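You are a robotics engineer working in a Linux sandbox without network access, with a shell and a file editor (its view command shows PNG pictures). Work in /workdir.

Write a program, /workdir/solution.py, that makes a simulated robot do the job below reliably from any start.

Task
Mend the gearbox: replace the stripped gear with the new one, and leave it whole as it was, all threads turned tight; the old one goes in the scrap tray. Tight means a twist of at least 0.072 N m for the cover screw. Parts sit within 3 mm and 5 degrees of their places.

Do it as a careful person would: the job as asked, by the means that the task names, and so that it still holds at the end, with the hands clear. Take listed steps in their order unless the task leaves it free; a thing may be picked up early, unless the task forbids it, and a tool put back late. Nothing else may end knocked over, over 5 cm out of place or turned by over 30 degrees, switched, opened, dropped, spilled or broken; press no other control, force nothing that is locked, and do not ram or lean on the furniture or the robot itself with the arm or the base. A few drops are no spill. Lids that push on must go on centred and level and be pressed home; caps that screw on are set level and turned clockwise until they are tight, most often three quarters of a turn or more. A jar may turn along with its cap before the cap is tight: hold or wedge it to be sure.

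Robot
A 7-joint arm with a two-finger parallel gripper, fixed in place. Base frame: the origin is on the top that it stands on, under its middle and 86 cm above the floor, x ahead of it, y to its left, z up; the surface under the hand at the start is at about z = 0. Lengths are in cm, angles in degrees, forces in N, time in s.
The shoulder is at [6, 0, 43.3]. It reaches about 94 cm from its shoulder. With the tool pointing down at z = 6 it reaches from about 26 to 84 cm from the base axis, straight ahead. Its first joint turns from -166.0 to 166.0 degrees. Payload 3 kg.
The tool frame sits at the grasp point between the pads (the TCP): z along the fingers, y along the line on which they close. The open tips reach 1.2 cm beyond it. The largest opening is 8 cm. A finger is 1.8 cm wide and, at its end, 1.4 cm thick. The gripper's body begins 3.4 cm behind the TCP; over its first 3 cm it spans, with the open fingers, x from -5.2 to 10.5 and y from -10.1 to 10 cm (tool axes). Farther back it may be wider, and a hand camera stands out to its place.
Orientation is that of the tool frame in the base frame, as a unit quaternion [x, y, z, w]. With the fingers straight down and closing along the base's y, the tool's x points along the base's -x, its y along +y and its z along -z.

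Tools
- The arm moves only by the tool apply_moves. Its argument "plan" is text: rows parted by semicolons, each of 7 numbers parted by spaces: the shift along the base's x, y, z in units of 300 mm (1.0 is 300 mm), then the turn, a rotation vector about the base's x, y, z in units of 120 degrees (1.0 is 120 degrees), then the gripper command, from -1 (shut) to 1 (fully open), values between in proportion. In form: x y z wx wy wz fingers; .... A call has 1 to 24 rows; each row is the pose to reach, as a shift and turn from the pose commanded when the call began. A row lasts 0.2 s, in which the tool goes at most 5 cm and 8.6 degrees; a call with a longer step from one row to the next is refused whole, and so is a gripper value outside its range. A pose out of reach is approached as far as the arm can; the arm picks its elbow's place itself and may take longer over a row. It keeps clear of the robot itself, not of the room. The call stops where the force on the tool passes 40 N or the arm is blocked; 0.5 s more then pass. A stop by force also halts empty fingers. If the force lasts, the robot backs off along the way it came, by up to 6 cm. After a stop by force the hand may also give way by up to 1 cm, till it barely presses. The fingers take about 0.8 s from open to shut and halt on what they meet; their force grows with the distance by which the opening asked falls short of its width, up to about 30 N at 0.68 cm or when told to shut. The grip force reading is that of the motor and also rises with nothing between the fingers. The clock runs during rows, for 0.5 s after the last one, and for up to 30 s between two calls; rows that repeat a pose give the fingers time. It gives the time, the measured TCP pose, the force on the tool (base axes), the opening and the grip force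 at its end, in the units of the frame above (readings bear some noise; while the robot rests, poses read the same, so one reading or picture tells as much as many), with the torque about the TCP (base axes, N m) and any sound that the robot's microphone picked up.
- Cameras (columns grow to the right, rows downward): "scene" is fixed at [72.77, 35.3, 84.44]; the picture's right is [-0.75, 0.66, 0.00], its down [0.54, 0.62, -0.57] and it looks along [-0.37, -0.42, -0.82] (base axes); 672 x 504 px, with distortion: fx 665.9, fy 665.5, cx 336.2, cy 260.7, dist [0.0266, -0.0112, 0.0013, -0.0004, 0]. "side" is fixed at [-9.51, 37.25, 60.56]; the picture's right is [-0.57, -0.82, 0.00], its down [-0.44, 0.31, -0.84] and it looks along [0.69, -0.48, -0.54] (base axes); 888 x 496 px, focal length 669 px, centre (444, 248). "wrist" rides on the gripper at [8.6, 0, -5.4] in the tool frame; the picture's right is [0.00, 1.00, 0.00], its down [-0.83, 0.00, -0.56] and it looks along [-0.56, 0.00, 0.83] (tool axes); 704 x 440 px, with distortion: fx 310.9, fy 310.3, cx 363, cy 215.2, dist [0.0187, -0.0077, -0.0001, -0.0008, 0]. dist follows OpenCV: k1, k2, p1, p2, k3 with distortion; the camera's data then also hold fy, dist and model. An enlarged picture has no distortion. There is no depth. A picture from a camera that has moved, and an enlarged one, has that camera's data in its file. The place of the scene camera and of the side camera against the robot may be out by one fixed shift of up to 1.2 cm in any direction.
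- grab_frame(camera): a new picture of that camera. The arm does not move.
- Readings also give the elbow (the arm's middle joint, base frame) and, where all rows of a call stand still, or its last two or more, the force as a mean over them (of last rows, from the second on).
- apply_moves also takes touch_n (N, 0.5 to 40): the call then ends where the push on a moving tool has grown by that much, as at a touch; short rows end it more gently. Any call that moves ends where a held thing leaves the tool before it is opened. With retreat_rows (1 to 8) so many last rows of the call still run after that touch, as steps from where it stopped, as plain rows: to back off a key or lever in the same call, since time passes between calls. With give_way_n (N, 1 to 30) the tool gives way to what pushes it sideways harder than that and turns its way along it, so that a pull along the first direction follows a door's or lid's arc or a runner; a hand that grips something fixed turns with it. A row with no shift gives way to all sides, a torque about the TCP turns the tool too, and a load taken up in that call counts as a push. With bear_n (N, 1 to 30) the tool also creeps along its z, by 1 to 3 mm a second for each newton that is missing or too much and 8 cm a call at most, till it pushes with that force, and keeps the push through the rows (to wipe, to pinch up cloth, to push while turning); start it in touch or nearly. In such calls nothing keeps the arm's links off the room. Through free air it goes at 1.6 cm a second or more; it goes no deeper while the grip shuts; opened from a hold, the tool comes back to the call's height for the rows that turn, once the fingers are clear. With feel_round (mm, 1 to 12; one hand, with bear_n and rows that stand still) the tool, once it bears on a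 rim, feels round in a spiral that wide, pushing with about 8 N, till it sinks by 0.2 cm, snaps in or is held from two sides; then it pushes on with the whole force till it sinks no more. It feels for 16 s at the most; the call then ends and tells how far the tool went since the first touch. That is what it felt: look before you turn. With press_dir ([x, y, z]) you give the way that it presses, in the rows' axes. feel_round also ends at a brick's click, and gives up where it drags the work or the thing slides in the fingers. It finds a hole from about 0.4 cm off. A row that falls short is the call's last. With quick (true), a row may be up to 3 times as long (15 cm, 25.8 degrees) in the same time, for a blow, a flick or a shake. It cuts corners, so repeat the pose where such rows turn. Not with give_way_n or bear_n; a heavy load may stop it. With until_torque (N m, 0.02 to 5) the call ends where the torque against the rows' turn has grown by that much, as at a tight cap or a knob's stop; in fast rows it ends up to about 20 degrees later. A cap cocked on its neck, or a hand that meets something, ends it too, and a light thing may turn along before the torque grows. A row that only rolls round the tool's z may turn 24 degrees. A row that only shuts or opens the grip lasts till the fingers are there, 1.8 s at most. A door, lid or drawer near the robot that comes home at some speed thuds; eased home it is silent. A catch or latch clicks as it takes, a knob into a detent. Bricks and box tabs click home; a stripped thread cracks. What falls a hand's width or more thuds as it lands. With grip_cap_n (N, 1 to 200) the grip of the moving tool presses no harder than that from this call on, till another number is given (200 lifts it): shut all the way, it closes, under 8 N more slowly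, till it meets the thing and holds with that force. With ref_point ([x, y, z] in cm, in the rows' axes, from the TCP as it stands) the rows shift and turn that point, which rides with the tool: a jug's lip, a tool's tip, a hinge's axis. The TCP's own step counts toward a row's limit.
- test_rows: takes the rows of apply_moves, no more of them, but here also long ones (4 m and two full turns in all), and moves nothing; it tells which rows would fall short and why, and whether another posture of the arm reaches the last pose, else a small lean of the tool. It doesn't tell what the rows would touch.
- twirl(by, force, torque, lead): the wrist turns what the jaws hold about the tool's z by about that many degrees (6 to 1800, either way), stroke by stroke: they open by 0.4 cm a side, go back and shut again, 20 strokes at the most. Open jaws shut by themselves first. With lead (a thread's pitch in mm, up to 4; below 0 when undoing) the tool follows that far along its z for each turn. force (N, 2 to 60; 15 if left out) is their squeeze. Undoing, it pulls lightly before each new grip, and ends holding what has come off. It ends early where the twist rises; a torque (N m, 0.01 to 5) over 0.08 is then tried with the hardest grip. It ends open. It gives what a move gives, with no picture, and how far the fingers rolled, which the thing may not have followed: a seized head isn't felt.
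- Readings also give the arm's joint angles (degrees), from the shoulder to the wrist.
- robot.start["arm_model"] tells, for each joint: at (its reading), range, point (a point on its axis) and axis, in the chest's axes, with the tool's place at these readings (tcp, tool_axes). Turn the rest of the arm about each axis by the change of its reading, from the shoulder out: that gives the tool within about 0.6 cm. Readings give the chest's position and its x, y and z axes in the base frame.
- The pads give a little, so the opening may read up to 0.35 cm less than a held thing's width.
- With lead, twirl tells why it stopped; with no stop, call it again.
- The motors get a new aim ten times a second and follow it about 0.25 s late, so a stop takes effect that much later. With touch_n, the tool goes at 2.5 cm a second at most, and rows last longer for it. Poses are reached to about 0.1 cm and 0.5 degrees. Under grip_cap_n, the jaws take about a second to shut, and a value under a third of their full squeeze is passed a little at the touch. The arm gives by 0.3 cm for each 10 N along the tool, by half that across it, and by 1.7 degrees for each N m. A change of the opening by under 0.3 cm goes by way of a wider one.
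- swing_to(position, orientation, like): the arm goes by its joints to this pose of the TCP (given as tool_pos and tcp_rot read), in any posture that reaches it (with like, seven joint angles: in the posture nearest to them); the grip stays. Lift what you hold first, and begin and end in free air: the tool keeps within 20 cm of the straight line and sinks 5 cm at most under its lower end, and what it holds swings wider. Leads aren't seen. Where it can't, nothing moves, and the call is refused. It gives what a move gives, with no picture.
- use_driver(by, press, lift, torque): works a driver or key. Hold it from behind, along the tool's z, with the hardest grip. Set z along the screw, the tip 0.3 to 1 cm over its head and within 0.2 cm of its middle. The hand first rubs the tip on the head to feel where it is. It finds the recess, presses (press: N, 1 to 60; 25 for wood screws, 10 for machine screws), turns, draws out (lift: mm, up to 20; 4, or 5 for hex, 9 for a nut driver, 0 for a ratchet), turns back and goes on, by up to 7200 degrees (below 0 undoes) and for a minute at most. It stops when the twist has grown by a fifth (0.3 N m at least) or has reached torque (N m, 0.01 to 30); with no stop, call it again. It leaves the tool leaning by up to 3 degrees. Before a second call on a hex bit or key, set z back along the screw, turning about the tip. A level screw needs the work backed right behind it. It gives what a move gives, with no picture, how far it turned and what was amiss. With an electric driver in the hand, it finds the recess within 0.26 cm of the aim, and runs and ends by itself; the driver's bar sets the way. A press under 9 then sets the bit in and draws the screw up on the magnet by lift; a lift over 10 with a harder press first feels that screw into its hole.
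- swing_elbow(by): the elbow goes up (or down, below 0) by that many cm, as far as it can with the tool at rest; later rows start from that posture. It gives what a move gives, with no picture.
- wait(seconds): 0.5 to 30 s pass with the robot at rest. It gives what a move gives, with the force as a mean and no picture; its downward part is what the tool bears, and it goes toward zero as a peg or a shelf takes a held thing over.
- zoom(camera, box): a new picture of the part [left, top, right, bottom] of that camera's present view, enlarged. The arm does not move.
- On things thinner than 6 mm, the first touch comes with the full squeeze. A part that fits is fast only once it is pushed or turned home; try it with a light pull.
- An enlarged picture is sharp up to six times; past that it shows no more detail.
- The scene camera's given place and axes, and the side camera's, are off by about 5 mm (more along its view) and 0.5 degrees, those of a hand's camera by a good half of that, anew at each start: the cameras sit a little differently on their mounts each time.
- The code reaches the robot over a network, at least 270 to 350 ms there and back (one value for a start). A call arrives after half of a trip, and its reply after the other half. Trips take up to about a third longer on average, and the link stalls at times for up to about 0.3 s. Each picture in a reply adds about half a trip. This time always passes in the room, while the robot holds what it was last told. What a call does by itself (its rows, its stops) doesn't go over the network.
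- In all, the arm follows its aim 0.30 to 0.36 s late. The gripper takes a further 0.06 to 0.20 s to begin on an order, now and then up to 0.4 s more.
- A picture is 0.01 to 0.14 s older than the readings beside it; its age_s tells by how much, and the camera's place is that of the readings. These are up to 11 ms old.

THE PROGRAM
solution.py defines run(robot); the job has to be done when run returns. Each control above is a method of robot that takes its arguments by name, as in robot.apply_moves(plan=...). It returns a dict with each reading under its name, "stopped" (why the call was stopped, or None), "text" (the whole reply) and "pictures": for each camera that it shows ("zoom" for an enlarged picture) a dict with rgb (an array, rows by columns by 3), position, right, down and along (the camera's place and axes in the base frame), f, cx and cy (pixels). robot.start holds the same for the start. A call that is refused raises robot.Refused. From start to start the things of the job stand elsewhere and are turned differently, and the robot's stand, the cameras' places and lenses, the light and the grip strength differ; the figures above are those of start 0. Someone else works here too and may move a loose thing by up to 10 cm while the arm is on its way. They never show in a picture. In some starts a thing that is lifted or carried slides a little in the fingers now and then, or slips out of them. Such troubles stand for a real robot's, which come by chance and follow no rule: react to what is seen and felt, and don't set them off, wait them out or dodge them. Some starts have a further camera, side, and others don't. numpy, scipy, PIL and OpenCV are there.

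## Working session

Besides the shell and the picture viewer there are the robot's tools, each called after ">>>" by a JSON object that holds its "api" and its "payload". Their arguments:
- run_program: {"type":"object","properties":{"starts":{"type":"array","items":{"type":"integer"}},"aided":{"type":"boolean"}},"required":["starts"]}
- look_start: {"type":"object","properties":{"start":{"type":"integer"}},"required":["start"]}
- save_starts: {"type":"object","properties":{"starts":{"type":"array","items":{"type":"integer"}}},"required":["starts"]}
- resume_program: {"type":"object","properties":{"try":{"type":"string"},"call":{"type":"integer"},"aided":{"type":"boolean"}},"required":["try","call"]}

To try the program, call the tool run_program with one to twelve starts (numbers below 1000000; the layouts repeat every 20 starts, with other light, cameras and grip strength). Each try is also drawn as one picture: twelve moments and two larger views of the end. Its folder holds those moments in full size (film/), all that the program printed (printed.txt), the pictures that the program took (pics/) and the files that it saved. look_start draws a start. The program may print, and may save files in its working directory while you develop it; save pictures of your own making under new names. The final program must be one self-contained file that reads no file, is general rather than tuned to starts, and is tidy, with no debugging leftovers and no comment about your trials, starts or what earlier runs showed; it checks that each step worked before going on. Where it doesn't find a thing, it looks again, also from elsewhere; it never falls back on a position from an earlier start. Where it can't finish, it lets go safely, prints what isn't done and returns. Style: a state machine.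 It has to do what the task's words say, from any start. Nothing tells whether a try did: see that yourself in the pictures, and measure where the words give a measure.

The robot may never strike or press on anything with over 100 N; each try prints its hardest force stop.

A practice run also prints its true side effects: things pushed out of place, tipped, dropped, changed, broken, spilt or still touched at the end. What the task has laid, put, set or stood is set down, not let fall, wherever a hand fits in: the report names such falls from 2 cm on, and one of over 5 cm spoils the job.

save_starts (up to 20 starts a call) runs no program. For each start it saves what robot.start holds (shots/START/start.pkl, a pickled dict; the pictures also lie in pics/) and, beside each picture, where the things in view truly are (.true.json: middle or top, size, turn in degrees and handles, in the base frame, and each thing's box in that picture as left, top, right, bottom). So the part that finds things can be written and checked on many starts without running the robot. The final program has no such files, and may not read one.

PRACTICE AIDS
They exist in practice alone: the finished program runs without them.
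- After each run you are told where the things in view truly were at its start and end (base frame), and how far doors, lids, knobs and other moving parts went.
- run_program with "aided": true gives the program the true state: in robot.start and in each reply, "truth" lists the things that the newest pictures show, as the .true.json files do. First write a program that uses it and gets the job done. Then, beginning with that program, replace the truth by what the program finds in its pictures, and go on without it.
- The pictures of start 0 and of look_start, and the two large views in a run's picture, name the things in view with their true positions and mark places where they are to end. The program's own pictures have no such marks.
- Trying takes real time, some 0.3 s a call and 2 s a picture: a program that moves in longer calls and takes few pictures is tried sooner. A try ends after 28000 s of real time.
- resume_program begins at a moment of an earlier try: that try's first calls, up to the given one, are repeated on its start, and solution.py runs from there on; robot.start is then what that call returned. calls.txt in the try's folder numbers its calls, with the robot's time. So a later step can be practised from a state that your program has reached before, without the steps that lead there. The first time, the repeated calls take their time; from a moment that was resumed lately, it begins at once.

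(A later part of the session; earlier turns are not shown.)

```bash
cd /workdir; ls; cat mk.sh; cat src/a_head.py src/b_vision.py
```

```text
__pycache__
core.py
dbg.py
e.py
geo.py
he005.pkl
kin.py
lay.py
mk.sh
mont.py
pics
runs
shots
solution.py
src
start0
t1.py
t2.py
tv1.py
tv2.py
tv3.py
tv4.py
tv5.py
view
xlib.py
#!/bin/bash
# mk.sh [RESUME tuple] [STOP state] [experiment file] -> dev solution.py
cd /workdir; cat src/[a-e]_*.py > solution.py; echo -e "\nRESUME=${1:-None}\nSTOP=${2:-None}" >> solution.py; cat src/z_dev.py $3 >> solution.py; python3 -m py_compile solution.py
"""Mends the gearbox: the stripped gear goes to the scrap tray and the new one takes its place.

Lengths are in cm, angles in degrees, forces in N and torques in N m. The bench frame has its
origin on the table under the gearbox's middle pin, u towards the parts mat and v to the left.
"""
from dataclasses import dataclass
from functools import partial

import cv2
import numpy as np
from scipy.optimize import least_squares
from scipy.spatial.transform import Rotation

UP = np.array([0.0, 0.0, 1.0])

# The robot.
FINGERS_DOWN = np.diag([-1.0, 1.0, -1.0])
TIPS = 1.22                 # the finger tips' reach beyond the TCP
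HAND = np.array([(x, y, 0) for x in np.linspace(-5.2, 10.5, 12) for y in np.linspace(-10.1, 10.1, 13)
                 if x < 3.6 or abs(y) < 5.1])
WRIST_MIDDLE = -45.0        # the middle of joint 7's range
WRIST_SHARE = 0.85          # the part of a roll that joint 7 takes
ELBOW_LEAN = 25.0
TRAVEL = 14.5               # the TCP's height at which a held part clears the gearbox

# The bench. A mark is a level circle: u, v, z and radius.
MAT_U = 22.6
BUSH_U = -3.12
FAR_SCREW_U, NEAR_SCREW_U = 7.3, -7.3
COVER_TOP = 8.6
HEAD_TOP = 9.0              # of a screw that is home
GEAR_PEG = (19.0, 4.5, 0.4)
COVER_REST = (19.5, -5.4, 1.8)
PARKING_SPOTS = ((13.0, 12.0, 0.0), (6.0, 14.0, 0.0), (13.0, 15.5, 0.0))
TRAY_FLOOR = 0.4
TRAY_ROOM = (5.4, 3.9)      # half its inner length and width
BENCH_MARKS = ([(u, v, 0.69, 0.37) for u in (-9.02, 9.2) for v in (-3.51, 3.51)]
               + [(MAT_U + u, v, 0.53, 0.29) for u in (-6.9, 6.9) for v in (-7.9, 7.9)]
               + [(MAT_U + u, -0.8, 1.85, 0.28) for u in (-2, 2)] + [(BUSH_U, 0, 9.8, 1.08)])
TIGHT = 0.08                # the twist asked for, with a margin


class Trouble(Exception):
    """A step did not go as planned."""


def turn(degrees):
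    return Rotation.from_rotvec(UP * degrees, degrees=True).as_matrix()


def wrap(degrees, period=360.0):
    return (degrees + period / 2) % period - period / 2


def heading(vector):
    return np.degrees(np.arctan2(vector[1], vector[0]))


def at_height(point, z):
    return np.array([point[0], point[1], z], float)


def gap(first, second):
    """The distance between two points, seen from above."""
    return np.hypot(first[0] - second[0], first[1] - second[1])


def require(condition, complaint):
    if not condition:
        raise Trouble(complaint)


@dataclass
class Frame:
    """A level frame: a place and a yaw."""
    origin: np.ndarray
    yaw: float

    def __call__(self, u, v, z=0.0):
        return self.origin + turn(self.yaw) @ [u, v, z]

    def local(self, points):
        return (points - self.origin) @ turn(self.yaw)

    def shifted(self, u, v, z):
        return Frame(self(u, v, z), self.yaw)


class View:
    """A picture with its camera; error is the camera's shift and turn on its mount."""

    def __init__(self, picture, error=np.zeros(6)):
        self.picture = picture
        self.colour = np.log(picture["rgb"].astype(np.float32) + 12)
        self.correct(error)

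    def correct(self, error):
        axes = np.array([self.picture[name] for name in ("right", "down", "along")]).T
        self.position = self.picture["position"] + axes @ error[:3]
        self.axes = axes @ Rotation.from_rotvec(error[3:], degrees=True).as_matrix()

    def project(self, points):
        seen = (points - self.position) @ self.axes
        middle = [self.picture["cx"], self.picture["cy"]]
        return middle + self.picture["f"] * seen[..., :2] / np.maximum(seen[..., 2:], 0.01)

    def shows(self, point):
        pixel = self.project(point)
        return np.all((pixel > 10) & (pixel < np.array(self.colour.shape[1::-1]) - 10))

    def from_above(self, centre, pixels, step):
        """The level plane through centre in log colour, x along the rows, and which of it is in view."""
        line = np.arange(-pixels, pixels + 1) * step
        points = centre + np.stack(np.broadcast_arrays(line[None], line[:, None], 0.0), -1)
        where = np.clip(self.project(points), -9, 9999).astype(np.float32)
        inside = np.all((where >= 0) & (where <= np.array(self.colour.shape[1::-1]) - 1), -1)
        return cv2.remap(self.colour, where, None, cv2.INTER_CUBIC, borderMode=cv2.BORDER_REPLICATE), inside

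    def tint(self, image, weights):
        """A mix of the log colours, counted from the picture's usual one."""
        return image @ weights - np.median(self.colour @ weights)

    def ring_map(self, centre, radius, pixels, step):
        """How well a level circle fits the picture's edges at each place round centre, from 0 to 1."""
        half = int(radius / step) + 5
        blur = max(1.2, 0.045 * radius / step)
        image, inside = self.from_above(centre, pixels + half, step)
        image = cv2.GaussianBlur(image, (0, 0), blur)
        slope = cv2.Sobel(image, cv2.CV_32F, 1, 0) + 1j * cv2.Sobel(image, cv2.CV_32F, 0, 1)
        strength = np.linalg.norm(slope, axis=-1)
        edges = inside * (slope ** 2).sum(-1) / (strength + 0.25 / blur) ** 2
        line = np.arange(-half, half + 1)
        offset = line[None] + 1j * line[:, None]
        weight = np.exp(-0.5 * ((abs(offset) - radius / step) / 1.2) ** 2)
        ring = weight / weight.sum() * np.exp(2j * np.angle(offset))
        return sum(cv2.matchTemplate(part(edges).astype("f"), part(ring).astype("f"), cv2.TM_CCORR)
                   for part in (np.real, np.imag))

    def ring(self, centre, radius, reach):
        """The middle of the best circle near centre, and its fit."""
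        step = max(0.015, radius / 60)
        pixels = int(reach / step) + 2
        fit = self.ring_map(centre, radius, pixels, step)
        row, column = np.add(np.unravel_index(fit[1:-1, 1:-1].argmax(), np.subtract(fit.shape, 2)), 1)
        shift = [np.clip((a - c) / min(2 * (a - 2 * b + c), -1e-9), -1, 1)
                 for a, b, c in (fit[row, column - 1:column + 2], fit[row - 1:row + 2, column])]
        return centre + step * np.array([column + shift[0] - pixels, row + shift[1] - pixels, 0]), fit[row, column]

    def match(self, marks, guess, reach, spin=0.0):
        """The frame near guess in which the marks (u, v, z, radius) fit best, and their mean fit."""
        step = 0.03 if reach < 3 else 0.05
        pixels = int(reach / step)
        arm = max(np.hypot(u, v) for u, v, _, _ in marks)
        margin = int(arm * min(2, np.radians(spin)) / step) + 1
        maps = [self.ring_map(guess(*mark[:3]), mark[3], pixels + margin, step) for mark in marks]
        best = guess, -1.0
        count = int(np.radians(spin) * arm / step / 1.5)
        for angle in np.arange(-count, count + 1) * spin / max(count, 1):
            frame, total = Frame(guess.origin, guess.yaw + angle), 0
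            for mark, fit in zip(marks, maps):
                column, row, _ = np.rint((frame(*mark[:3]) - guess(*mark[:3])) / step).astype(int) + margin
                total = total + fit[row:row + 2 * pixels + 1, column:column + 2 * pixels + 1] / len(marks)
            if total.max() > best[1]:
                best = Frame(peak(total, guess.origin, step), frame.yaw), total.max()
        return best


def peak(scores, centre, step):
    row, column = np.subtract(np.unravel_index(scores.argmax(), scores.shape), len(scores) // 2)
    return centre + step * np.array([column, row, 0])


def match_patches(patches, centre, step, yaws):
    """The frame in which all rectangles (shade map, u, v, half length, half width) fit best, and the fit."""
    half = int(max(np.hypot(abs(u) + length, abs(v) + width) + 4 for _, u, v, length, width in patches) / step)
    line = np.arange(-half, half + 1) * step
    best = None, -1.0
    for yaw in yaws:
        local = (line[None] + 1j * line[:, None]) * np.exp(-1j * np.radians(yaw))
        total = 1
        for shade, u, v, length, width in patches:
            outside = np.maximum(abs(local.real - u) - length, abs(local.imag - v) - width)
            body, band = outside <= 0, (outside > 0) & (outside < 2.5)
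            shape = (body / body.sum() - band / band.sum()).astype("f")
            fit = cv2.filter2D(shade.astype("f"), -1, shape, borderType=cv2.BORDER_CONSTANT)
            total = total * np.maximum(fit, 0) ** (1 / len(patches))
        if total.max() > best[1]:
            best = Frame(peak(total, at_height(centre, 0), step), float(yaw)), total.max()
    return best


def spot_bench(views):
    """The bench frame, roughly, from the dark mat, the blue base, the white and the brass gear; and the fit."""
    step, pixels, shades, count = 0.7, 130, 0, 1
    for view in views:
        (low, inside), (middle, _), (high, _) = (view.from_above(z * UP, pixels, step) for z in (0.4, 1.8, 8.0))
        dark = cv2.morphologyEx(low.mean(-1), cv2.MORPH_BLACKHAT, np.ones((31, 31), np.uint8)) / 0.5
        blue = (view.tint(low, [-1, 0, 1]) - 0.15) / 0.2
        white = cv2.morphologyEx(middle.mean(-1), cv2.MORPH_TOPHAT, np.ones((9, 9), np.uint8)) / 0.7
        gold = (view.tint(high, [0.5, 0.5, -1]) - 0.15) / 0.3
        shades = shades + inside * np.clip([dark, blue, white, gold], 0, 1)
        count = count + inside
    boxes = (MAT_U, 0, 7.7, 8.7), (0, 0, 9.9, 4.3), (*GEAR_PEG[:2], 1.8, 1.8), (BUSH_U, 0, 2, 2)
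    patches = [(shade / count, *box) for shade, box in zip(shades, boxes)]
    return match_patches(patches, np.zeros(3), step, range(-180, 180, 3))


def spot_tray(view, centre, reach):
    """The red tray's frame and the fit."""
    step = 0.25
    image, inside = view.from_above(at_height(centre, 1.4), int(reach / step), step)
    red = inside * np.clip((view.tint(image, [1, -2, 1]) - 0.15) / 0.15, 0, 1)
    return match_patches([(red, 0, 0, 6.3, 4.8)], centre, step, range(-90, 90, 3))


def calibrate(views, bench):
    """The bench frame and the hand camera's error, from the bench's marks in several views."""
    unknown = np.r_[bench.origin[:2], bench.yaw, np.zeros(6)]
    spread = np.array([0.5, 0.5, 0.5, 0.3, 0.3, 0.3])

    def apply(unknown):
        for view in views:
            view.correct(unknown[3:])
        return Frame(at_height(unknown, 0), unknown[2])

    def misfit(unknown):
        frame = apply(unknown)
        return np.concatenate([view.project(frame(*mark[:3])) - pixel for view, mark, pixel in sightings]
                              + [0.5 * unknown[3:] / spread])

    for reach, spin, scale in ((2.5, 6.0, 3.0), (0.3, 0.5, 1.0), (0.1, 0.0, 0.7)):
        bench, sightings = apply(unknown), []
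        for view in views:
            marks = [mark for mark in BENCH_MARKS if view.shows(bench(*mark[:3]))]
            if len(marks) < 2:
                continue
            frame, _ = view.match(marks, bench, reach, spin)
            for mark in marks:
                middle, fit = view.ring(frame(*mark[:3]), mark[3], min(0.5, 0.1 + 0.3 * reach))
                if fit > 0.2:
                    sightings.append((view, mark, view.project(middle)))
        require(len(sightings) >= 8, "too few of the bench's marks were seen")
        solution = least_squares(misfit, unknown, loss="cauchy", f_scale=scale)
        unknown = solution.x
    agreed = np.linalg.norm(solution.fun[:-6].reshape(-1, 2), axis=1) < 2.0
    require(agreed.sum() >= 8, "the views of the bench disagree")
    return apply(unknown), unknown[3:]
```

```bash
cd /workdir; cat src/c_arm.py
```

```text
class Arm:
    """Moves of the upright tool, given as absolute positions and yaws."""

    def __init__(self, robot):
        self.robot = robot
        self.model = robot.start["arm_model"]
        self.reading = robot.start
        self.opening = self.width
        self.yaw = 0.0
        self.take_measured_aim()

    @property
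    def position(self):
        return np.array(self.reading["tool_pos"], float)

    @property
    def height(self):
        return self.reading["tool_pos"][2]

    @property
    def axes(self):
        return Rotation.from_quat(self.reading["tcp_rot"]).as_matrix()

    @property
    def width(self):
        return self.reading["gripper_width"]

    def take_measured_aim(self):
        self.aim, self.aim_axes = self.position, self.axes
        self.yaw += wrap(heading(-self.axes[:, 0]) - self.yaw)

    def plan(self, rows):
        """Rows of (position, yaw, opening) as the robot takes them."""
        lines = []
        for position, yaw, opening in rows:
            spin = Rotation.from_matrix(turn(yaw) @ FINGERS_DOWN @ self.aim_axes.T).as_rotvec(degrees=True)
            if abs(spin[2] - (yaw - self.yaw)) > 180:
                spin *= 1 - 360 / np.linalg.norm(spin)
            numbers = [*(position - self.aim) / 30, *spin / 120, np.clip(opening / 4 - 1, -1, 1)]
            lines.append(" ".join(f"{number:.5f}" for number in numbers))
        return ";".join(lines)

    def follow(self, rows, **options):
        """Runs the rows; gives why they stopped, or an empty text."""
        self.reading = self.robot.apply_moves(plan=self.plan(rows), **options)
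        short = any(key.startswith("out of reach") for key in self.reading)
        stopped = self.reading["stopped"] or ("out of reach" if short else "")
        goal, yaw, self.opening = rows[-1]
        if "as was asked" in stopped:
            way = (goal - self.aim) / np.linalg.norm(goal - self.aim)
            self.aim = self.aim + way * (way @ (self.position - self.aim))
        elif stopped or "bear_n" in options:
            self.yaw = (self.yaw + yaw) / 2
            self.take_measured_aim()
        else:
            self.aim, self.yaw, self.aim_axes = np.array(goal, float), yaw, turn(yaw) @ FINGERS_DOWN
        return stopped

    def reaches(self, *poses):
        """Whether the tool can go through these poses (position, yaw)."""
        reply = self.robot.test_rows(plan=self.plan([(*pose, self.opening) for pose in poses]))
        return "would fall short" not in reply

    def line(self, goal, yaw, step):
        count = int(max(1, np.ceil(np.linalg.norm(goal - self.aim) / step), np.ceil(abs(yaw - self.yaw) / 7.5)))
        return [(self.aim + (goal - self.aim) * part, self.yaw + (yaw - self.yaw) * part, self.opening)
                for part in np.arange(1, count + 1) / count]

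    def move(self, goal, yaw=None, step=3.0):
        """Goes straight through free air."""
        rows = self.line(goal, self.yaw if yaw is None else yaw, step)
        rows.append(rows[-1])
        for first in range(0, len(rows), 24):
            stopped = self.follow(rows[first:first + 24])
            require(not stopped, f"a move was stopped ({stopped})")
        if np.linalg.norm(self.reading["force"]) < 2.0:
            self.aim += 0.3 * (self.position - self.aim)

    def move_to_height(self, z):
        self.move(at_height(self.aim, z), step=2.0)

    def settle(self, goal, across=0.05, upright=1.0):
        """Goes to the goal and corrects till the measured position is this close to it."""
        error = np.zeros(3)
        for _ in range(4):
            self.move(goal + 0.4 * error)
            error = goal - self.position
            if gap(goal, self.position) <= across and abs(error[2]) <= upright:
                return

    def press_to(self, z, force, step=0.15):
        """Goes straight up or down to z; gives whether it met something before."""
        rows = self.line(at_height(self.aim, z), self.yaw, max(step, abs(z - self.aim[2]) / 23))
        stopped = self.follow(rows, touch_n=force)
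        require(not stopped or "force on the tool" in stopped, f"a careful move was stopped ({stopped})")
        return bool(stopped)

    def feel_in(self):
        """Bears lightly on what is below and feels round for the way in; gives whether it found that."""
        return "it sank" in self.follow([(self.aim, self.yaw, self.opening)] * 3, bear_n=4, feel_round=3)

    def roll(self, by, climb=0.0, **options):
        """Turns about the tool's own axis; gives why it stopped, or an empty text."""
        count = int(max(1, np.ceil(abs(by) / 22)))
        return self.follow([(self.aim + UP * climb * part, self.yaw + by * part, self.opening)
                            for part in np.arange(1, count + 1) / count], **options)

    def turn_to(self, yaw):
        while abs(yaw - self.yaw) > 1:
            stopped = self.roll(np.clip(yaw - self.yaw, -260, 260))
            require(not stopped, f"a turn of the hand was stopped ({stopped})")

    def yaw_for_wrist(self, angle):
        """The yaw at which joint 7 has about this angle."""
        return self.yaw + (self.reading["joint angles"][6] - angle) / WRIST_SHARE

    def easy_yaw(self, yaw):
        """The same direction, by the turn that keeps joint 7 nearest to its middle."""
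        middle = self.yaw_for_wrist(WRIST_MIDDLE)
        return middle + wrap(yaw - middle)

    def jaws(self, opening):
        self.follow([(self.aim, self.yaw, opening)] * 2)

    def chain(self, angles):
        """The tool's position and axes and the joints' places at these joint angles."""
        axes, origin, joints = np.eye(3), np.array(self.reading["chest position"], float), []
        for angle, at, point, axis in zip(angles, self.model["at"], self.model["point"], self.model["axis"]):
            joints.append(origin + axes @ point)
            step = Rotation.from_rotvec((angle - at) * np.array(axis), degrees=True).as_matrix()
            origin = origin + axes @ (point - step @ point)
            axes = axes @ step
        return origin + axes @ self.model["tcp"], axes @ np.array(self.model["tool_axes"]).T, joints

    def elbow_lean(self, angles):
        joints = self.chain(angles)[2]
        reach, elbow = joints[5] - joints[0], joints[3] - joints[0]
        left = np.cross(UP, reach)
        over = np.cross(reach, left)
        return np.degrees(np.arctan2(elbow @ left / np.linalg.norm(left), elbow @ over / np.linalg.norm(over)))

    def take_posture(self, position, yaw):
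        """Swings to a pose with the elbow leaning to the left, clear of the singular postures."""
        axes = turn(yaw) @ FINGERS_DOWN

        def misfit(angles):
            at, at_axes, _ = self.chain(angles)
            return np.r_[at - position, 30 * Rotation.from_matrix(at_axes @ axes.T).as_rotvec(),
                         0.1 * (self.elbow_lean(angles) - ELBOW_LEAN)]

        guess = [heading(position - self.reading["chest position"]) + 50, 30, -40, 130, 50, 30, WRIST_MIDDLE]
        angles = least_squares(misfit, guess, bounds=np.array(self.model["range"]).T).x
        self.reading = self.robot.swing_to(position=position.tolist(), like=angles.tolist(),
                                           orientation=Rotation.from_matrix(axes).as_quat().tolist())
        self.take_measured_aim()


class HandCamera:
    """Enlarged pictures from the camera on the hand."""

    def __init__(self, robot, arm):
        self.robot, self.arm = robot, arm
        self.view = View(robot.start["pictures"]["wrist"])
        self.mount = (self.view.position - arm.position) @ arm.axes, arm.axes.T @ self.view.axes
        self.error = np.zeros(6)

    def look(self, point, span):
        """A view of about this width round the point."""
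        view, arm = self.view, self.arm
        view.position, view.axes = arm.position + arm.axes @ self.mount[0], arm.axes @ self.mount[1]
        size = np.array(view.colour.shape[1::-1])
        depth = max(1.0, (point - view.position) @ view.axes[:, 2])
        half = size / 2 * np.clip(view.picture["f"] * span / depth / size[0], 1 / 6, 1)
        middle = np.clip(view.project(point), half, size - half)
        box = [int(edge) for edge in (*(middle - half), *(middle + half))]
        return View(self.robot.zoom(camera="wrist", box=box)["pictures"]["zoom"], self.error)
```

```bash
cd /workdir; cat src/d_job.py
```

```text
@dataclass
class Part:
    """A thing that is carried by its upright stem; heights count from its foot."""
    name: str
    marks: tuple
    shoulder: float         # the face on which the finger tips come to rest
    stem: float             # the width of what the fingers hold
    seat: tuple             # its place in the gearbox
    entry: float            # how far above its seat it meets its pin
    hand_turn: float = 0.0  # the hand's yaw against the part's
    place: Frame = None     # where it was last known to stand
    loose: bool = False     # whether it may have left that place

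    def touch_height(self, place):
        return place.origin[2] + self.shoulder + TIPS


GEAR_MARKS = ((0, 0, 1.39, 2.2), (0, 0, 2.22, 0.2))
BRASS_MARKS = ((0, 0, 2.1, 2.5), (0, 0, 5.6, 0.5))
COVER_MARKS = ((0, 0, 1.8, 1.1), (0, 0, 1.8, 0.5),
               (NEAR_SCREW_U - BUSH_U, 0, 1.0, 0.33), (FAR_SCREW_U - BUSH_U, 0, 1.0, 0.33))


class Job:
    """The steps of the repair. Each raises Trouble unless it has worked."""

    def __init__(self, robot):
        self.robot = robot
        self.arm = Arm(robot)
        self.camera = HandCamera(robot, self.arm)
        self.views = {name: View(picture) for name, picture in robot.start["pictures"].items()}
        self.cover = Part("cover", COVER_MARKS, 0.6, 2.15, (BUSH_U, 0, 8.0), 3.2, hand_turn=-90)
        self.brass = Part("brass gear", BRASS_MARKS, 2.1, 0.97, (BUSH_U, 0, 5.6), 1.8)
        self.old = Part("stripped gear", GEAR_MARKS, 1.39, 0.92, (0, 0, 5.6), 2.8)
        self.new = Part("new gear", GEAR_MARKS, 1.39, 0.92, (0, 0, 5.6), 2.8)
        self.bench = self.tray = self.held = None
        self.undone = {FAR_SCREW_U: 0, NEAR_SCREW_U: 0}
        self.vantages = iter(((0, 0, 0), (-12, 15, 60), (-12, -15, -60), (12, 0, 0)))
        self.parking_spots = list(PARKING_SPOTS)

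    # Finding things

    def survey(self):
        arm = self.arm
        rough, fit = spot_bench(self.views.values())
        require(fit > 0.12, "the gearbox was not seen")
        arm.move_to_height(max(arm.height, 34))
        arm.move(rough(10, 0, 32), arm.easy_yaw(rough.yaw))
        arm.take_posture(rough(10, 0, 24), rough.yaw)
        views = []
        for hand, hand_turn, target in (((0, 0, 17), -80, (0, 0, 5)), ((0, 0, 17), 80, (0, 0, 5)),
                                        ((19, 0, 13), 0, (22, 0, 1))):
            self.hover(rough(*hand), rough.yaw + hand_turn, hand[2])
            views.append(self.camera.look(rough(*target), 28))
        self.bench, self.camera.error = calibrate(views, rough)
        for part in (self.cover, self.brass, self.old):
            part.place = self.bench.shifted(*part.seat)
        self.new.place, self.new.loose = self.bench.shifted(*GEAR_PEG), True

    def look_around(self):
        """Takes new pictures with the hand at another place over the middle of the scene camera's view."""
        arm, scene = self.arm, self.views["scene"]
        middle = scene.position - scene.axes[:, 2] * scene.position[2] / scene.axes[2, 2]
        outward = Frame(middle * 45 / np.linalg.norm(middle), heading(middle))
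        u, v, hand_turn = next(self.vantages)
        arm.move_to_height(max(arm.height, 34))
        arm.move(outward(u, v, 36), arm.easy_yaw(outward.yaw + hand_turn))
        self.take_views()

    def take_views(self):
        self.views = {name: View(self.robot.grab_frame(camera=name)["pictures"][name]) for name in self.views}

    def find(self, part):
        """Checks that the part is where it was left, and else looks for it round about."""
        view = self.camera.look(part.place(0, 0, part.shoulder), 26 if part is self.cover else 10)
        seen, fit = view.match(part.marks, part.place, 1.0, 5.0)
        log('find', part.name, fit, part.place.local(seen.origin), seen.yaw - part.place.yaw)
        require(fit > 0.35, f"the {part.name} was not found")
        if gap(seen.origin, part.place.origin) > 0.15 or abs(seen.yaw - part.place.yaw) > 1.5:
            part.place = seen

    def find_tray(self):
        """Looks at the tray from above it, or from as near to that as the arm can be."""
        for attempt in range(4):
            if self.tray is None:
                if attempt:
                    self.take_views()
                found = [spot_tray(view, self.bench.origin, 42) for view in self.views.values()]
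                self.tray = max(found, key=lambda pair: pair[1])[0]
                log('rough tray', found)
            shoulder = np.array(self.arm.model["point"][1]) + self.arm.reading["chest position"]
            outward = Frame(at_height(shoulder, 0), heading(self.tray.origin - shoulder))
            self.hover(outward(max(26, gap(self.tray.origin, shoulder)), 0), self.bench.yaw - 90)
            seen, fit = spot_tray(self.camera.look(self.tray.origin, 99), self.tray.origin, 22)
            log('tray', seen, fit)
            near = gap(seen.origin, self.tray.origin) < 4
            self.tray = seen if fit > 0.45 else None
            if self.tray and near:
                return
        raise Trouble("the scrap tray was not found")

    # Carrying parts

    def hover(self, point, yaw, z=TRAVEL):
        arm = self.arm
        if arm.aim[2] < z - 0.3:
            arm.move_to_height(z)
        arm.move(at_height(point, z), arm.easy_yaw(yaw))

    def holds(self, part):
        return abs(self.arm.width - part.stem) < 0.3

    def come_down(self, point, z):
        """Lowers the hand to this height over the point, stopping at anything that is in the way."""
        require(not self.arm.press_to(z, 5, 0.5), "something is in the way")
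        self.arm.settle(at_height(point, z), 0.12)

    def touch_shoulder(self, part):
        """Rests the open finger tips on the part; checks that it stands at its height."""
        expected = part.touch_height(part.place)
        touched = self.arm.press_to(expected - 0.5, 3)
        require(touched and abs(self.arm.height - expected) < 0.14, f"the {part.name} is not at its height")

    def pick(self, part):
        if self.held is part:
            return
        arm = self.arm
        self.hover(part.place.origin, part.place.yaw + part.hand_turn)
        arm.jaws(part.stem + 1.3)
        if part.loose:
            self.find(part)
            self.hover(part.place.origin, part.place.yaw + part.hand_turn)
        part.loose = part is not self.cover or part.loose
        self.come_down(part.place.origin, part.touch_height(part.place) + 1.5)
        self.touch_shoulder(part)
        arm.move_to_height(arm.aim[2] + 0.1)
        arm.jaws(0)
        require(self.holds(part), f"the fingers missed the {part.name}")
        gripped_at = arm.aim[2]
        if all(arm.press_to(gripped_at + part.entry + 0.5, 15, 0.25) for _ in range(3)):
            arm.press_to(gripped_at, 5)
            raise Trouble(f"the {part.name} is stuck")
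        self.held, part.loose = part, True
        require(self.holds(part), f"the {part.name} slipped from the fingers")

    def release(self, place):
        part, self.held = self.held, None
        part.place = place
        self.arm.jaws(part.stem + 1.3)

    def set_down(self, place):
        """Lowers the held part till it stands at the place below, and lets go."""
        arm, part = self.arm, self.held
        expected = part.touch_height(place) + 0.1
        if not arm.press_to(expected + 1.2, 4, 0.5):
            arm.settle(at_height(place.origin, expected + 1.2), 0.1)
            require(arm.press_to(expected - 0.8, 4), f"nothing bears the {part.name}")
        require(self.holds(part), f"the {part.name} slipped from the fingers")
        require(arm.height < expected + part.marks[1][2] - part.shoulder, f"something is in the way of the {part.name}")
        self.release(place)
        arm.move_to_height(arm.aim[2] + part.entry + 1.5)

    def rest_cover(self):
        place = self.bench.shifted(*COVER_REST)
        self.hover(place.origin, place.yaw + self.cover.hand_turn)
        self.set_down(place)

    def park(self):
        """Stands the held part on a free spot of the table; a spot that fails goes to the end of the list."""
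        self.parking_spots.append(self.parking_spots.pop(0))
        place = self.bench.shifted(*self.parking_spots[-1])
        self.hover(place.origin, place.yaw + self.held.hand_turn)
        self.set_down(place)

    def clearance(self, point, yaw):
        """The hand's distance from the gearbox, and from the nearest of gearbox, leaflet and robot."""
        hand = point + HAND @ (turn(yaw) @ FINGERS_DOWN).T
        u, v, _ = self.bench.local(hand).T
        gearbox = np.hypot(np.maximum(abs(u) - FAR_SCREW_U, 0), v).min() - 1.0
        return gearbox, min(gearbox, v.min() + 15, np.hypot(hand[:, 0], hand[:, 1]).min() - 17)

    def free_pose(self, points, z):
        """The point and yaw at which the hand can come down to z with the most room."""
        arm = self.arm
        yaws = [arm.yaw_for_wrist(angle) for angle in range(-180, 91, 10)]
        poses = [(self.clearance(point, yaw), point, yaw) for point in points for yaw in yaws]
        for (gearbox, room), point, yaw in sorted(poses, key=lambda pose: -pose[0][1]):
            if gearbox > 0.7 and arm.reaches((arm.aim, yaw), (at_height(point, 11), yaw), (at_height(point, z), yaw)):
                log('pose', self.bench.local(point), yaw, gearbox, room)
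                return point, yaw
        raise Trouble("the hand has no room to come down")

    def scrap(self):
        arm, part = self.arm, self.old
        self.find_tray()
        spots = [self.tray(u, v, TRAY_FLOOR) for u in (0, -2.2, 2.2) for v in (0, -0.7, 0.7)]
        spot, yaw = self.free_pose(spots, TRAY_FLOOR + part.shoulder + TIPS - 0.8)
        above = arm.aim
        arm.turn_to(yaw)
        arm.move(at_height(spot, 11))
        self.set_down(Frame(spot, yaw))
        arm.move_to_height(11)
        arm.move(above)
        self.find_tray()
        self.find(part)
        u, v, _ = self.tray.local(part.place.origin)
        require(abs(u) < TRAY_ROOM[0] and abs(v) < TRAY_ROOM[1], "the stripped gear is not in the tray")

    def fit(self, part):
        """Slides the held part home on its pin, lets go and feels that it is down."""
        arm, place = self.arm, self.bench.shifted(*part.seat)
        home = part.touch_height(place) + 0.1
        self.hover(place.origin, place.yaw + part.hand_turn)
        if not arm.press_to(home + part.entry + 0.7, 4, 0.5):
            arm.settle(at_height(place.origin, home + part.entry + 0.7), 0.07)
        for wiggle in (0, 1.5, -3, 4.5, -6):
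            if wiggle:
                arm.move(at_height(place.origin, arm.height + 0.2), arm.yaw + wiggle)
            arm.press_to(home - 0.4, 3, 0.1)
            on_pin = arm.height < home + 0.06 or arm.feel_in()
            require(self.holds(part), f"the {part.name} slipped from the fingers")
            if on_pin:
                break
        require(on_pin, f"the {part.name} does not go onto its pin")
        self.release(place)
        arm.move_to_height(home + 0.4)
        self.touch_shoulder(part)
        arm.move_to_height(TRAVEL)

    # Screws

    def go_to_screw(self, u):
        arm = self.arm
        if arm.elbow_lean(arm.reading["joint angles"]) > ELBOW_LEAN + 20:
            self.hover(self.bench(10, 0), self.bench.yaw)
            arm.move_to_height(24)
            arm.take_posture(arm.aim, self.bench.yaw)
            arm.move_to_height(TRAVEL)
        self.hover(self.bench(u, 0), self.bench.yaw, TRAVEL - 1)
        arm.jaws(1.7)
        self.come_down(self.bench(u, 0), COVER_TOP + TIPS + 0.6)

    def grip_screw(self, u, wrist_angle, tips_over_cover):
        """Winds the open hand back over the screw and takes its head."""
        arm, low = self.arm, self.bench(u, 0, COVER_TOP + TIPS)
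        arm.jaws(1.7)
        arm.move(low + 0.6 * UP)
        arm.turn_to(arm.yaw_for_wrist(wrist_angle))
        arm.settle(low + 0.4 * UP, 0.1)
        arm.settle(low + tips_over_cover * UP, 0.2, 0.07)
        arm.jaws(0)
        require(0.6 < arm.width < 1.0, "the fingers missed the screw's head")

    def undo_screw(self, u):
        """Turns the screw out of its thread and leaves it standing in the cover."""
        arm = self.arm
        self.go_to_screw(u)
        for _ in range(16):
            self.grip_screw(u, 50, 0.1 if self.undone[u] < 600 else 0.2)
            before = arm.yaw
            arm.roll(220, climb=0.05)
            self.undone[u] += arm.yaw - before
            gripped_at = arm.aim[2]
            if self.undone[u] > 1900 and not arm.press_to(gripped_at + 0.45, 5, 0.1) and arm.width > 0.6:
                arm.press_to(gripped_at - 0.2, 3, 0.1)
                arm.jaws(1.7)
                arm.move_to_height(TRAVEL - 1)
                return
        raise Trouble("a screw does not come out")

    def touch_head(self, u):
        """Rests the shut finger tips on the screw's head; gives how far it stands proud."""
        arm, top = self.arm, self.bench(u, 0, HEAD_TOP + TIPS)
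        arm.jaws(1.7)
        arm.move(top + UP)
        arm.turn_to(arm.yaw_for_wrist(-120))
        arm.jaws(0)
        arm.settle(top + 0.8 * UP)
        require(arm.press_to(top[2] - 0.3, 3, 0.1), "the screw's head was not felt")
        return arm.height - top[2]

    def tighten_screw(self, u):
        arm = self.arm
        self.go_to_screw(u)
        for stroke in range(16):
            self.grip_screw(u, -140, 0.2)
            resists = arm.roll(-220, climb=-0.06, until_torque=0.06)
            if (resists or stroke > 10) and self.touch_head(u) < 0.07:
                break
        else:
            raise Trouble("a screw does not go home")
        probe(self, u, 'seated')
        self.grip_screw(u, -140, 0.12)
        log('GRIPCHECK', arm.height, arm.reading['finger_force'], arm.roll(-132, until_torque=TIGHT)[:70], arm.height)
        probe(self, u, 'gripcheck')
        self.grip_screw(u, -140, 0.12)
        arm.roll(-66)
        probe(self, u, 'plain')
        self.touch_head(u)
        arm.follow([(arm.aim, arm.yaw, 0)] * 8, bear_n=30)
        log('TOPCHECK', arm.roll(-66, bear_n=30, until_torque=TIGHT)[:70], arm.height)
        probe(self, u, 'topcheck')
        arm.roll(-66, bear_n=30)
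        arm.move_to_height(TRAVEL - 1)
        arm.jaws(1.7)
        probe(self, u, 'top')

    # Getting clear

    def recover(self):
        """Lets go of all but a part that is still carried, and rises."""
        arm = self.arm
        if self.held and not self.holds(self.held):
            self.held = None
        if not self.held:
            arm.jaws(max(arm.opening, arm.width + 1.0))
        if arm.height < TRAVEL - 1.5:
            arm.move_to_height(TRAVEL - 1)

    def withdraw(self):
        if self.held:
            self.park()
        if self.bench:
            self.hover(self.bench(10, 0), self.bench.yaw)
            self.arm.move_to_height(28)
        self.arm.jaws(8)
```

```bash
cd /workdir; cat src/e_run.py src/z_dev.py
```

```text
def states(job):
    """Each state's action, the state that follows it, and the one that follows trouble in it."""
    return {
        "find the gearbox": (job.survey, "undo the far screw", "look around"),
        "look around": (job.look_around, "find the gearbox", "look around"),
        "undo the far screw": (partial(job.undo_screw, FAR_SCREW_U), "undo the near screw", "undo the far screw"),
        "undo the near screw": (partial(job.undo_screw, NEAR_SCREW_U), "lift the cover", "undo the near screw"),
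        "lift the cover": (partial(job.pick, job.cover), "lay the cover aside", "lift the cover"),
        "lay the cover aside": (job.rest_cover, "lift the brass gear", "lift the cover"),
        "lift the brass gear": (partial(job.pick, job.brass), "park the brass gear", "lift the brass gear"),
        "park the brass gear": (job.park, "lift the stripped gear", "lift the brass gear"),
        "lift the stripped gear": (partial(job.pick, job.old), "scrap the stripped gear", "lift the stripped gear"),
        "scrap the stripped gear": (job.scrap, "fetch the new gear", "lift the stripped gear"),
        "fetch the new gear": (partial(job.pick, job.new), "fit the new gear", "fetch the new gear"),
        "fit the new gear": (partial(job.fit, job.new), "fetch the brass gear", "fetch the new gear"),
        "fetch the brass gear": (partial(job.pick, job.brass), "fit the brass gear", "fetch the brass gear"),
        "fit the brass gear": (partial(job.fit, job.brass), "fetch the cover", "fetch the brass gear"),
        "fetch the cover": (partial(job.pick, job.cover), "fit the cover", "fetch the cover"),
        "fit the cover": (partial(job.fit, job.cover), "tighten the far screw", "fetch the cover"),
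        "tighten the far screw": (partial(job.tighten_screw, FAR_SCREW_U), "tighten the near screw",
                                  "tighten the far screw"),
        "tighten the near screw": (partial(job.tighten_screw, NEAR_SCREW_U), "done", "tighten the near screw"),
    }


def attempt(robot, action):
    """Runs the action; prints why if it fails, and gives whether it worked."""
    try:
        action()
    except (Trouble, robot.Refused) as trouble:
        print(f"Trouble: {trouble}.")
        return False
    return True


def run(robot):
    job = Job(robot)
    table = states(job)
    troubles = dict.fromkeys(table, 0)
    state = "find the gearbox"
    while state != "done" and troubles[state] < 4:
        action, after_success, after_trouble = table[state]
        if attempt(robot, action):
            state = after_success
        else:
            troubles[state] += 1
            attempt(robot, job.recover)
            state = after_trouble
    attempt(robot, job.withdraw)
    if state == "done":
        print("The gearbox is mended.")
    else:
        steps = list(table)
        print("Not done:", ", ".join(steps[steps.index(state):]) + ".")


# ---------------- development harness ----------------
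import pickle, os, time
np.set_printoptions(precision=2, suppress=True, linewidth=200)
_log = open('log.txt', 'w', buffering=1)
def log(*a): _log.write(' '.join(f'{x:.2f}' if isinstance(x, (float, np.floating)) else str(x) for x in a) + '\n')
_print = print
def print(*a): log('!!', *a); _print(*a)
_SKIP = ('clock','tool_pos','tcp_rot','force','ft_torque','gripper_width','finger_force','text','truth','pictures','joint angles','elbow','chest position','chest axes','arm_model',"joints allow a turn about the tool's z of",'stops so far','mean force')
class Spy:
    def __init__(s, robot): s.r = robot; s.start = robot.start; s.Refused = robot.Refused; s.n = RESUME[1] if RESUME else 0; s.job = None; s.truth = None; s.seen = set()
    def __getattr__(s, name):
        def call(**kw):
            l = getattr(s.r, name)(**kw); s.n += 1
            opt = {k: v for k, v in kw.items() if k not in ('plan', 'like', 'position', 'orientation', 'box')}
            if 'tool_pos' in l and name not in ('zoom', 'grab_frame'):
                p = np.array(l['tool_pos']); b = s.job and s.job.bench
                yaw = heading(-Rotation.from_quat(l['tcp_rot']).as_matrix()[:, 0]) - (b.yaw if b else 0)
                log(f'  {s.n} {l["clock"]}', name[:5], opt or '', b.local(p) if b else p, f'y{wrap(yaw):.0f} j7 {l["joint angles"][6]:.0f} el{s.job.arm.elbow_lean(l["joint angles"]):.0f}', 'F', l['force'], 'T', l['ft_torque'][2], 'w', l['gripper_width'], l['finger_force'], (l['stopped'] or '').split('; the comm')[0][-110:], {k: v for k, v in l.items() if not k.startswith('stopped') and k not in _SKIP} or '')
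            elif name != 'test_rows': log(f'  {s.n}', name, opt)
            if l.get('truth'):
                s.truth = l['truth']; b = s.job and s.job.bench
                if b:
                    out = []
                    for t in l['truth']:
                        if 'centre' in t and any(n in t['name'] for n in ('gear', 'cover', 'scrap')):
                            c = b.local(np.array(t['centre'])); text = f'{t["name"][:9]} {c.round(1)} y{wrap(t["yaw"]-b.yaw-180):.0f} t{t["tilt"]}'
                            if (t['name'], text) not in s.seen: out.append(text)
                    s.seen = {(t['name'], f'{t["name"][:9]} {b.local(np.array(t["centre"])).round(1)} y{wrap(t["yaw"]-b.yaw-180):.0f} t{t["tilt"]}') for t in l['truth'] if 'centre' in t}
                    if out: log('     truth', '; '.join(out))
            return l
        return call
def probe(job, u, tag):
    if 'truth' in job.robot.start:
        job.robot.r.zoom(camera='wrist', box=[300, 280, 440, 368]) if False else None
        job.camera.look(job.bench(u, 0, 9), 4)
        log('PROBE', tag, [round(wrap(180 + job.bench.yaw - t['yaw'])) for t in job.robot.truth if t['name'] == 'cover screw' and gap(t['centre'], job.bench(u, 0)) < 2])
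_states, _run = states, run
_KEEP = lambda job: {k: v for k, v in job.__dict__.items() if k not in ('robot', 'arm', 'camera', 'vantages')}
def states(job):
    job.robot.job = job; table = _states(job)
    def wrapped(name, action):
        def go():
            log('==', name, 'call', job.robot.n)
            plain = lambda f: f and (f.origin, f.yaw)
            pickle.dump(dict(state=name, bench=plain(job.bench), tray=plain(job.tray), error=job.camera.error, held=job.held and job.held.name, undone=job.undone,
                             parts={p.name: (plain(p.place), p.loose) for p in (job.cover, job.brass, job.old, job.new)}, opening=job.arm.opening), open(f'state_{job.robot.n}.pkl', 'wb'))
            action()
            if name == 'find the gearbox': log('bench', job.bench, job.camera.error)
        return go
    table = {k: (wrapped(k, a), b, c) for k, (a, b, c) in table.items()}
    if RESUME:
        n = max(k for k in (int(f[6:-4]) for f in os.listdir(f'/workdir/runs/{RESUME[0]}') if f.startswith('state_')) if k <= RESUME[1])
        d = pickle.load(open(f'/workdir/runs/{RESUME[0]}/state_{n}.pkl', 'rb')); F = lambda t: t and Frame(*t)
        job.arm.reading = job.robot.now; job.arm.take_measured_aim(); job.arm.opening = d['opening']
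        job.bench, job.tray, job.camera.error, job.undone = F(d['bench']), F(d['tray']), d['error'], d['undone']
        for p in (job.cover, job.brass, job.old, job.new):
            p.place, p.loose = F(d['parts'][p.name][0]), d['parts'][p.name][1]
            if d['held'] == p.name: job.held = p
        table['find the gearbox'] = (lambda: None, d['state'], d['state'])
        if 'experiment' in globals(): table['find the gearbox'] = (lambda: experiment(job), THEN, 'done')
    if STOP: table = {k: (a, 'done' if k == STOP else b, c) for k, (a, b, c) in table.items()}
    return table
def run(robot):
    spy = Spy(robot)
    if RESUME:
        spy.now = robot.start; spy.start = pickle.load(open(f'/workdir/runs/{RESUME[0]}/start.pkl', 'rb'))
        if 'truth' not in robot.start: spy.start.pop('truth', None)
    pickle.dump(spy.start, open('start.pkl', 'wb'))
    _run(spy)
THEN = 'done'
```

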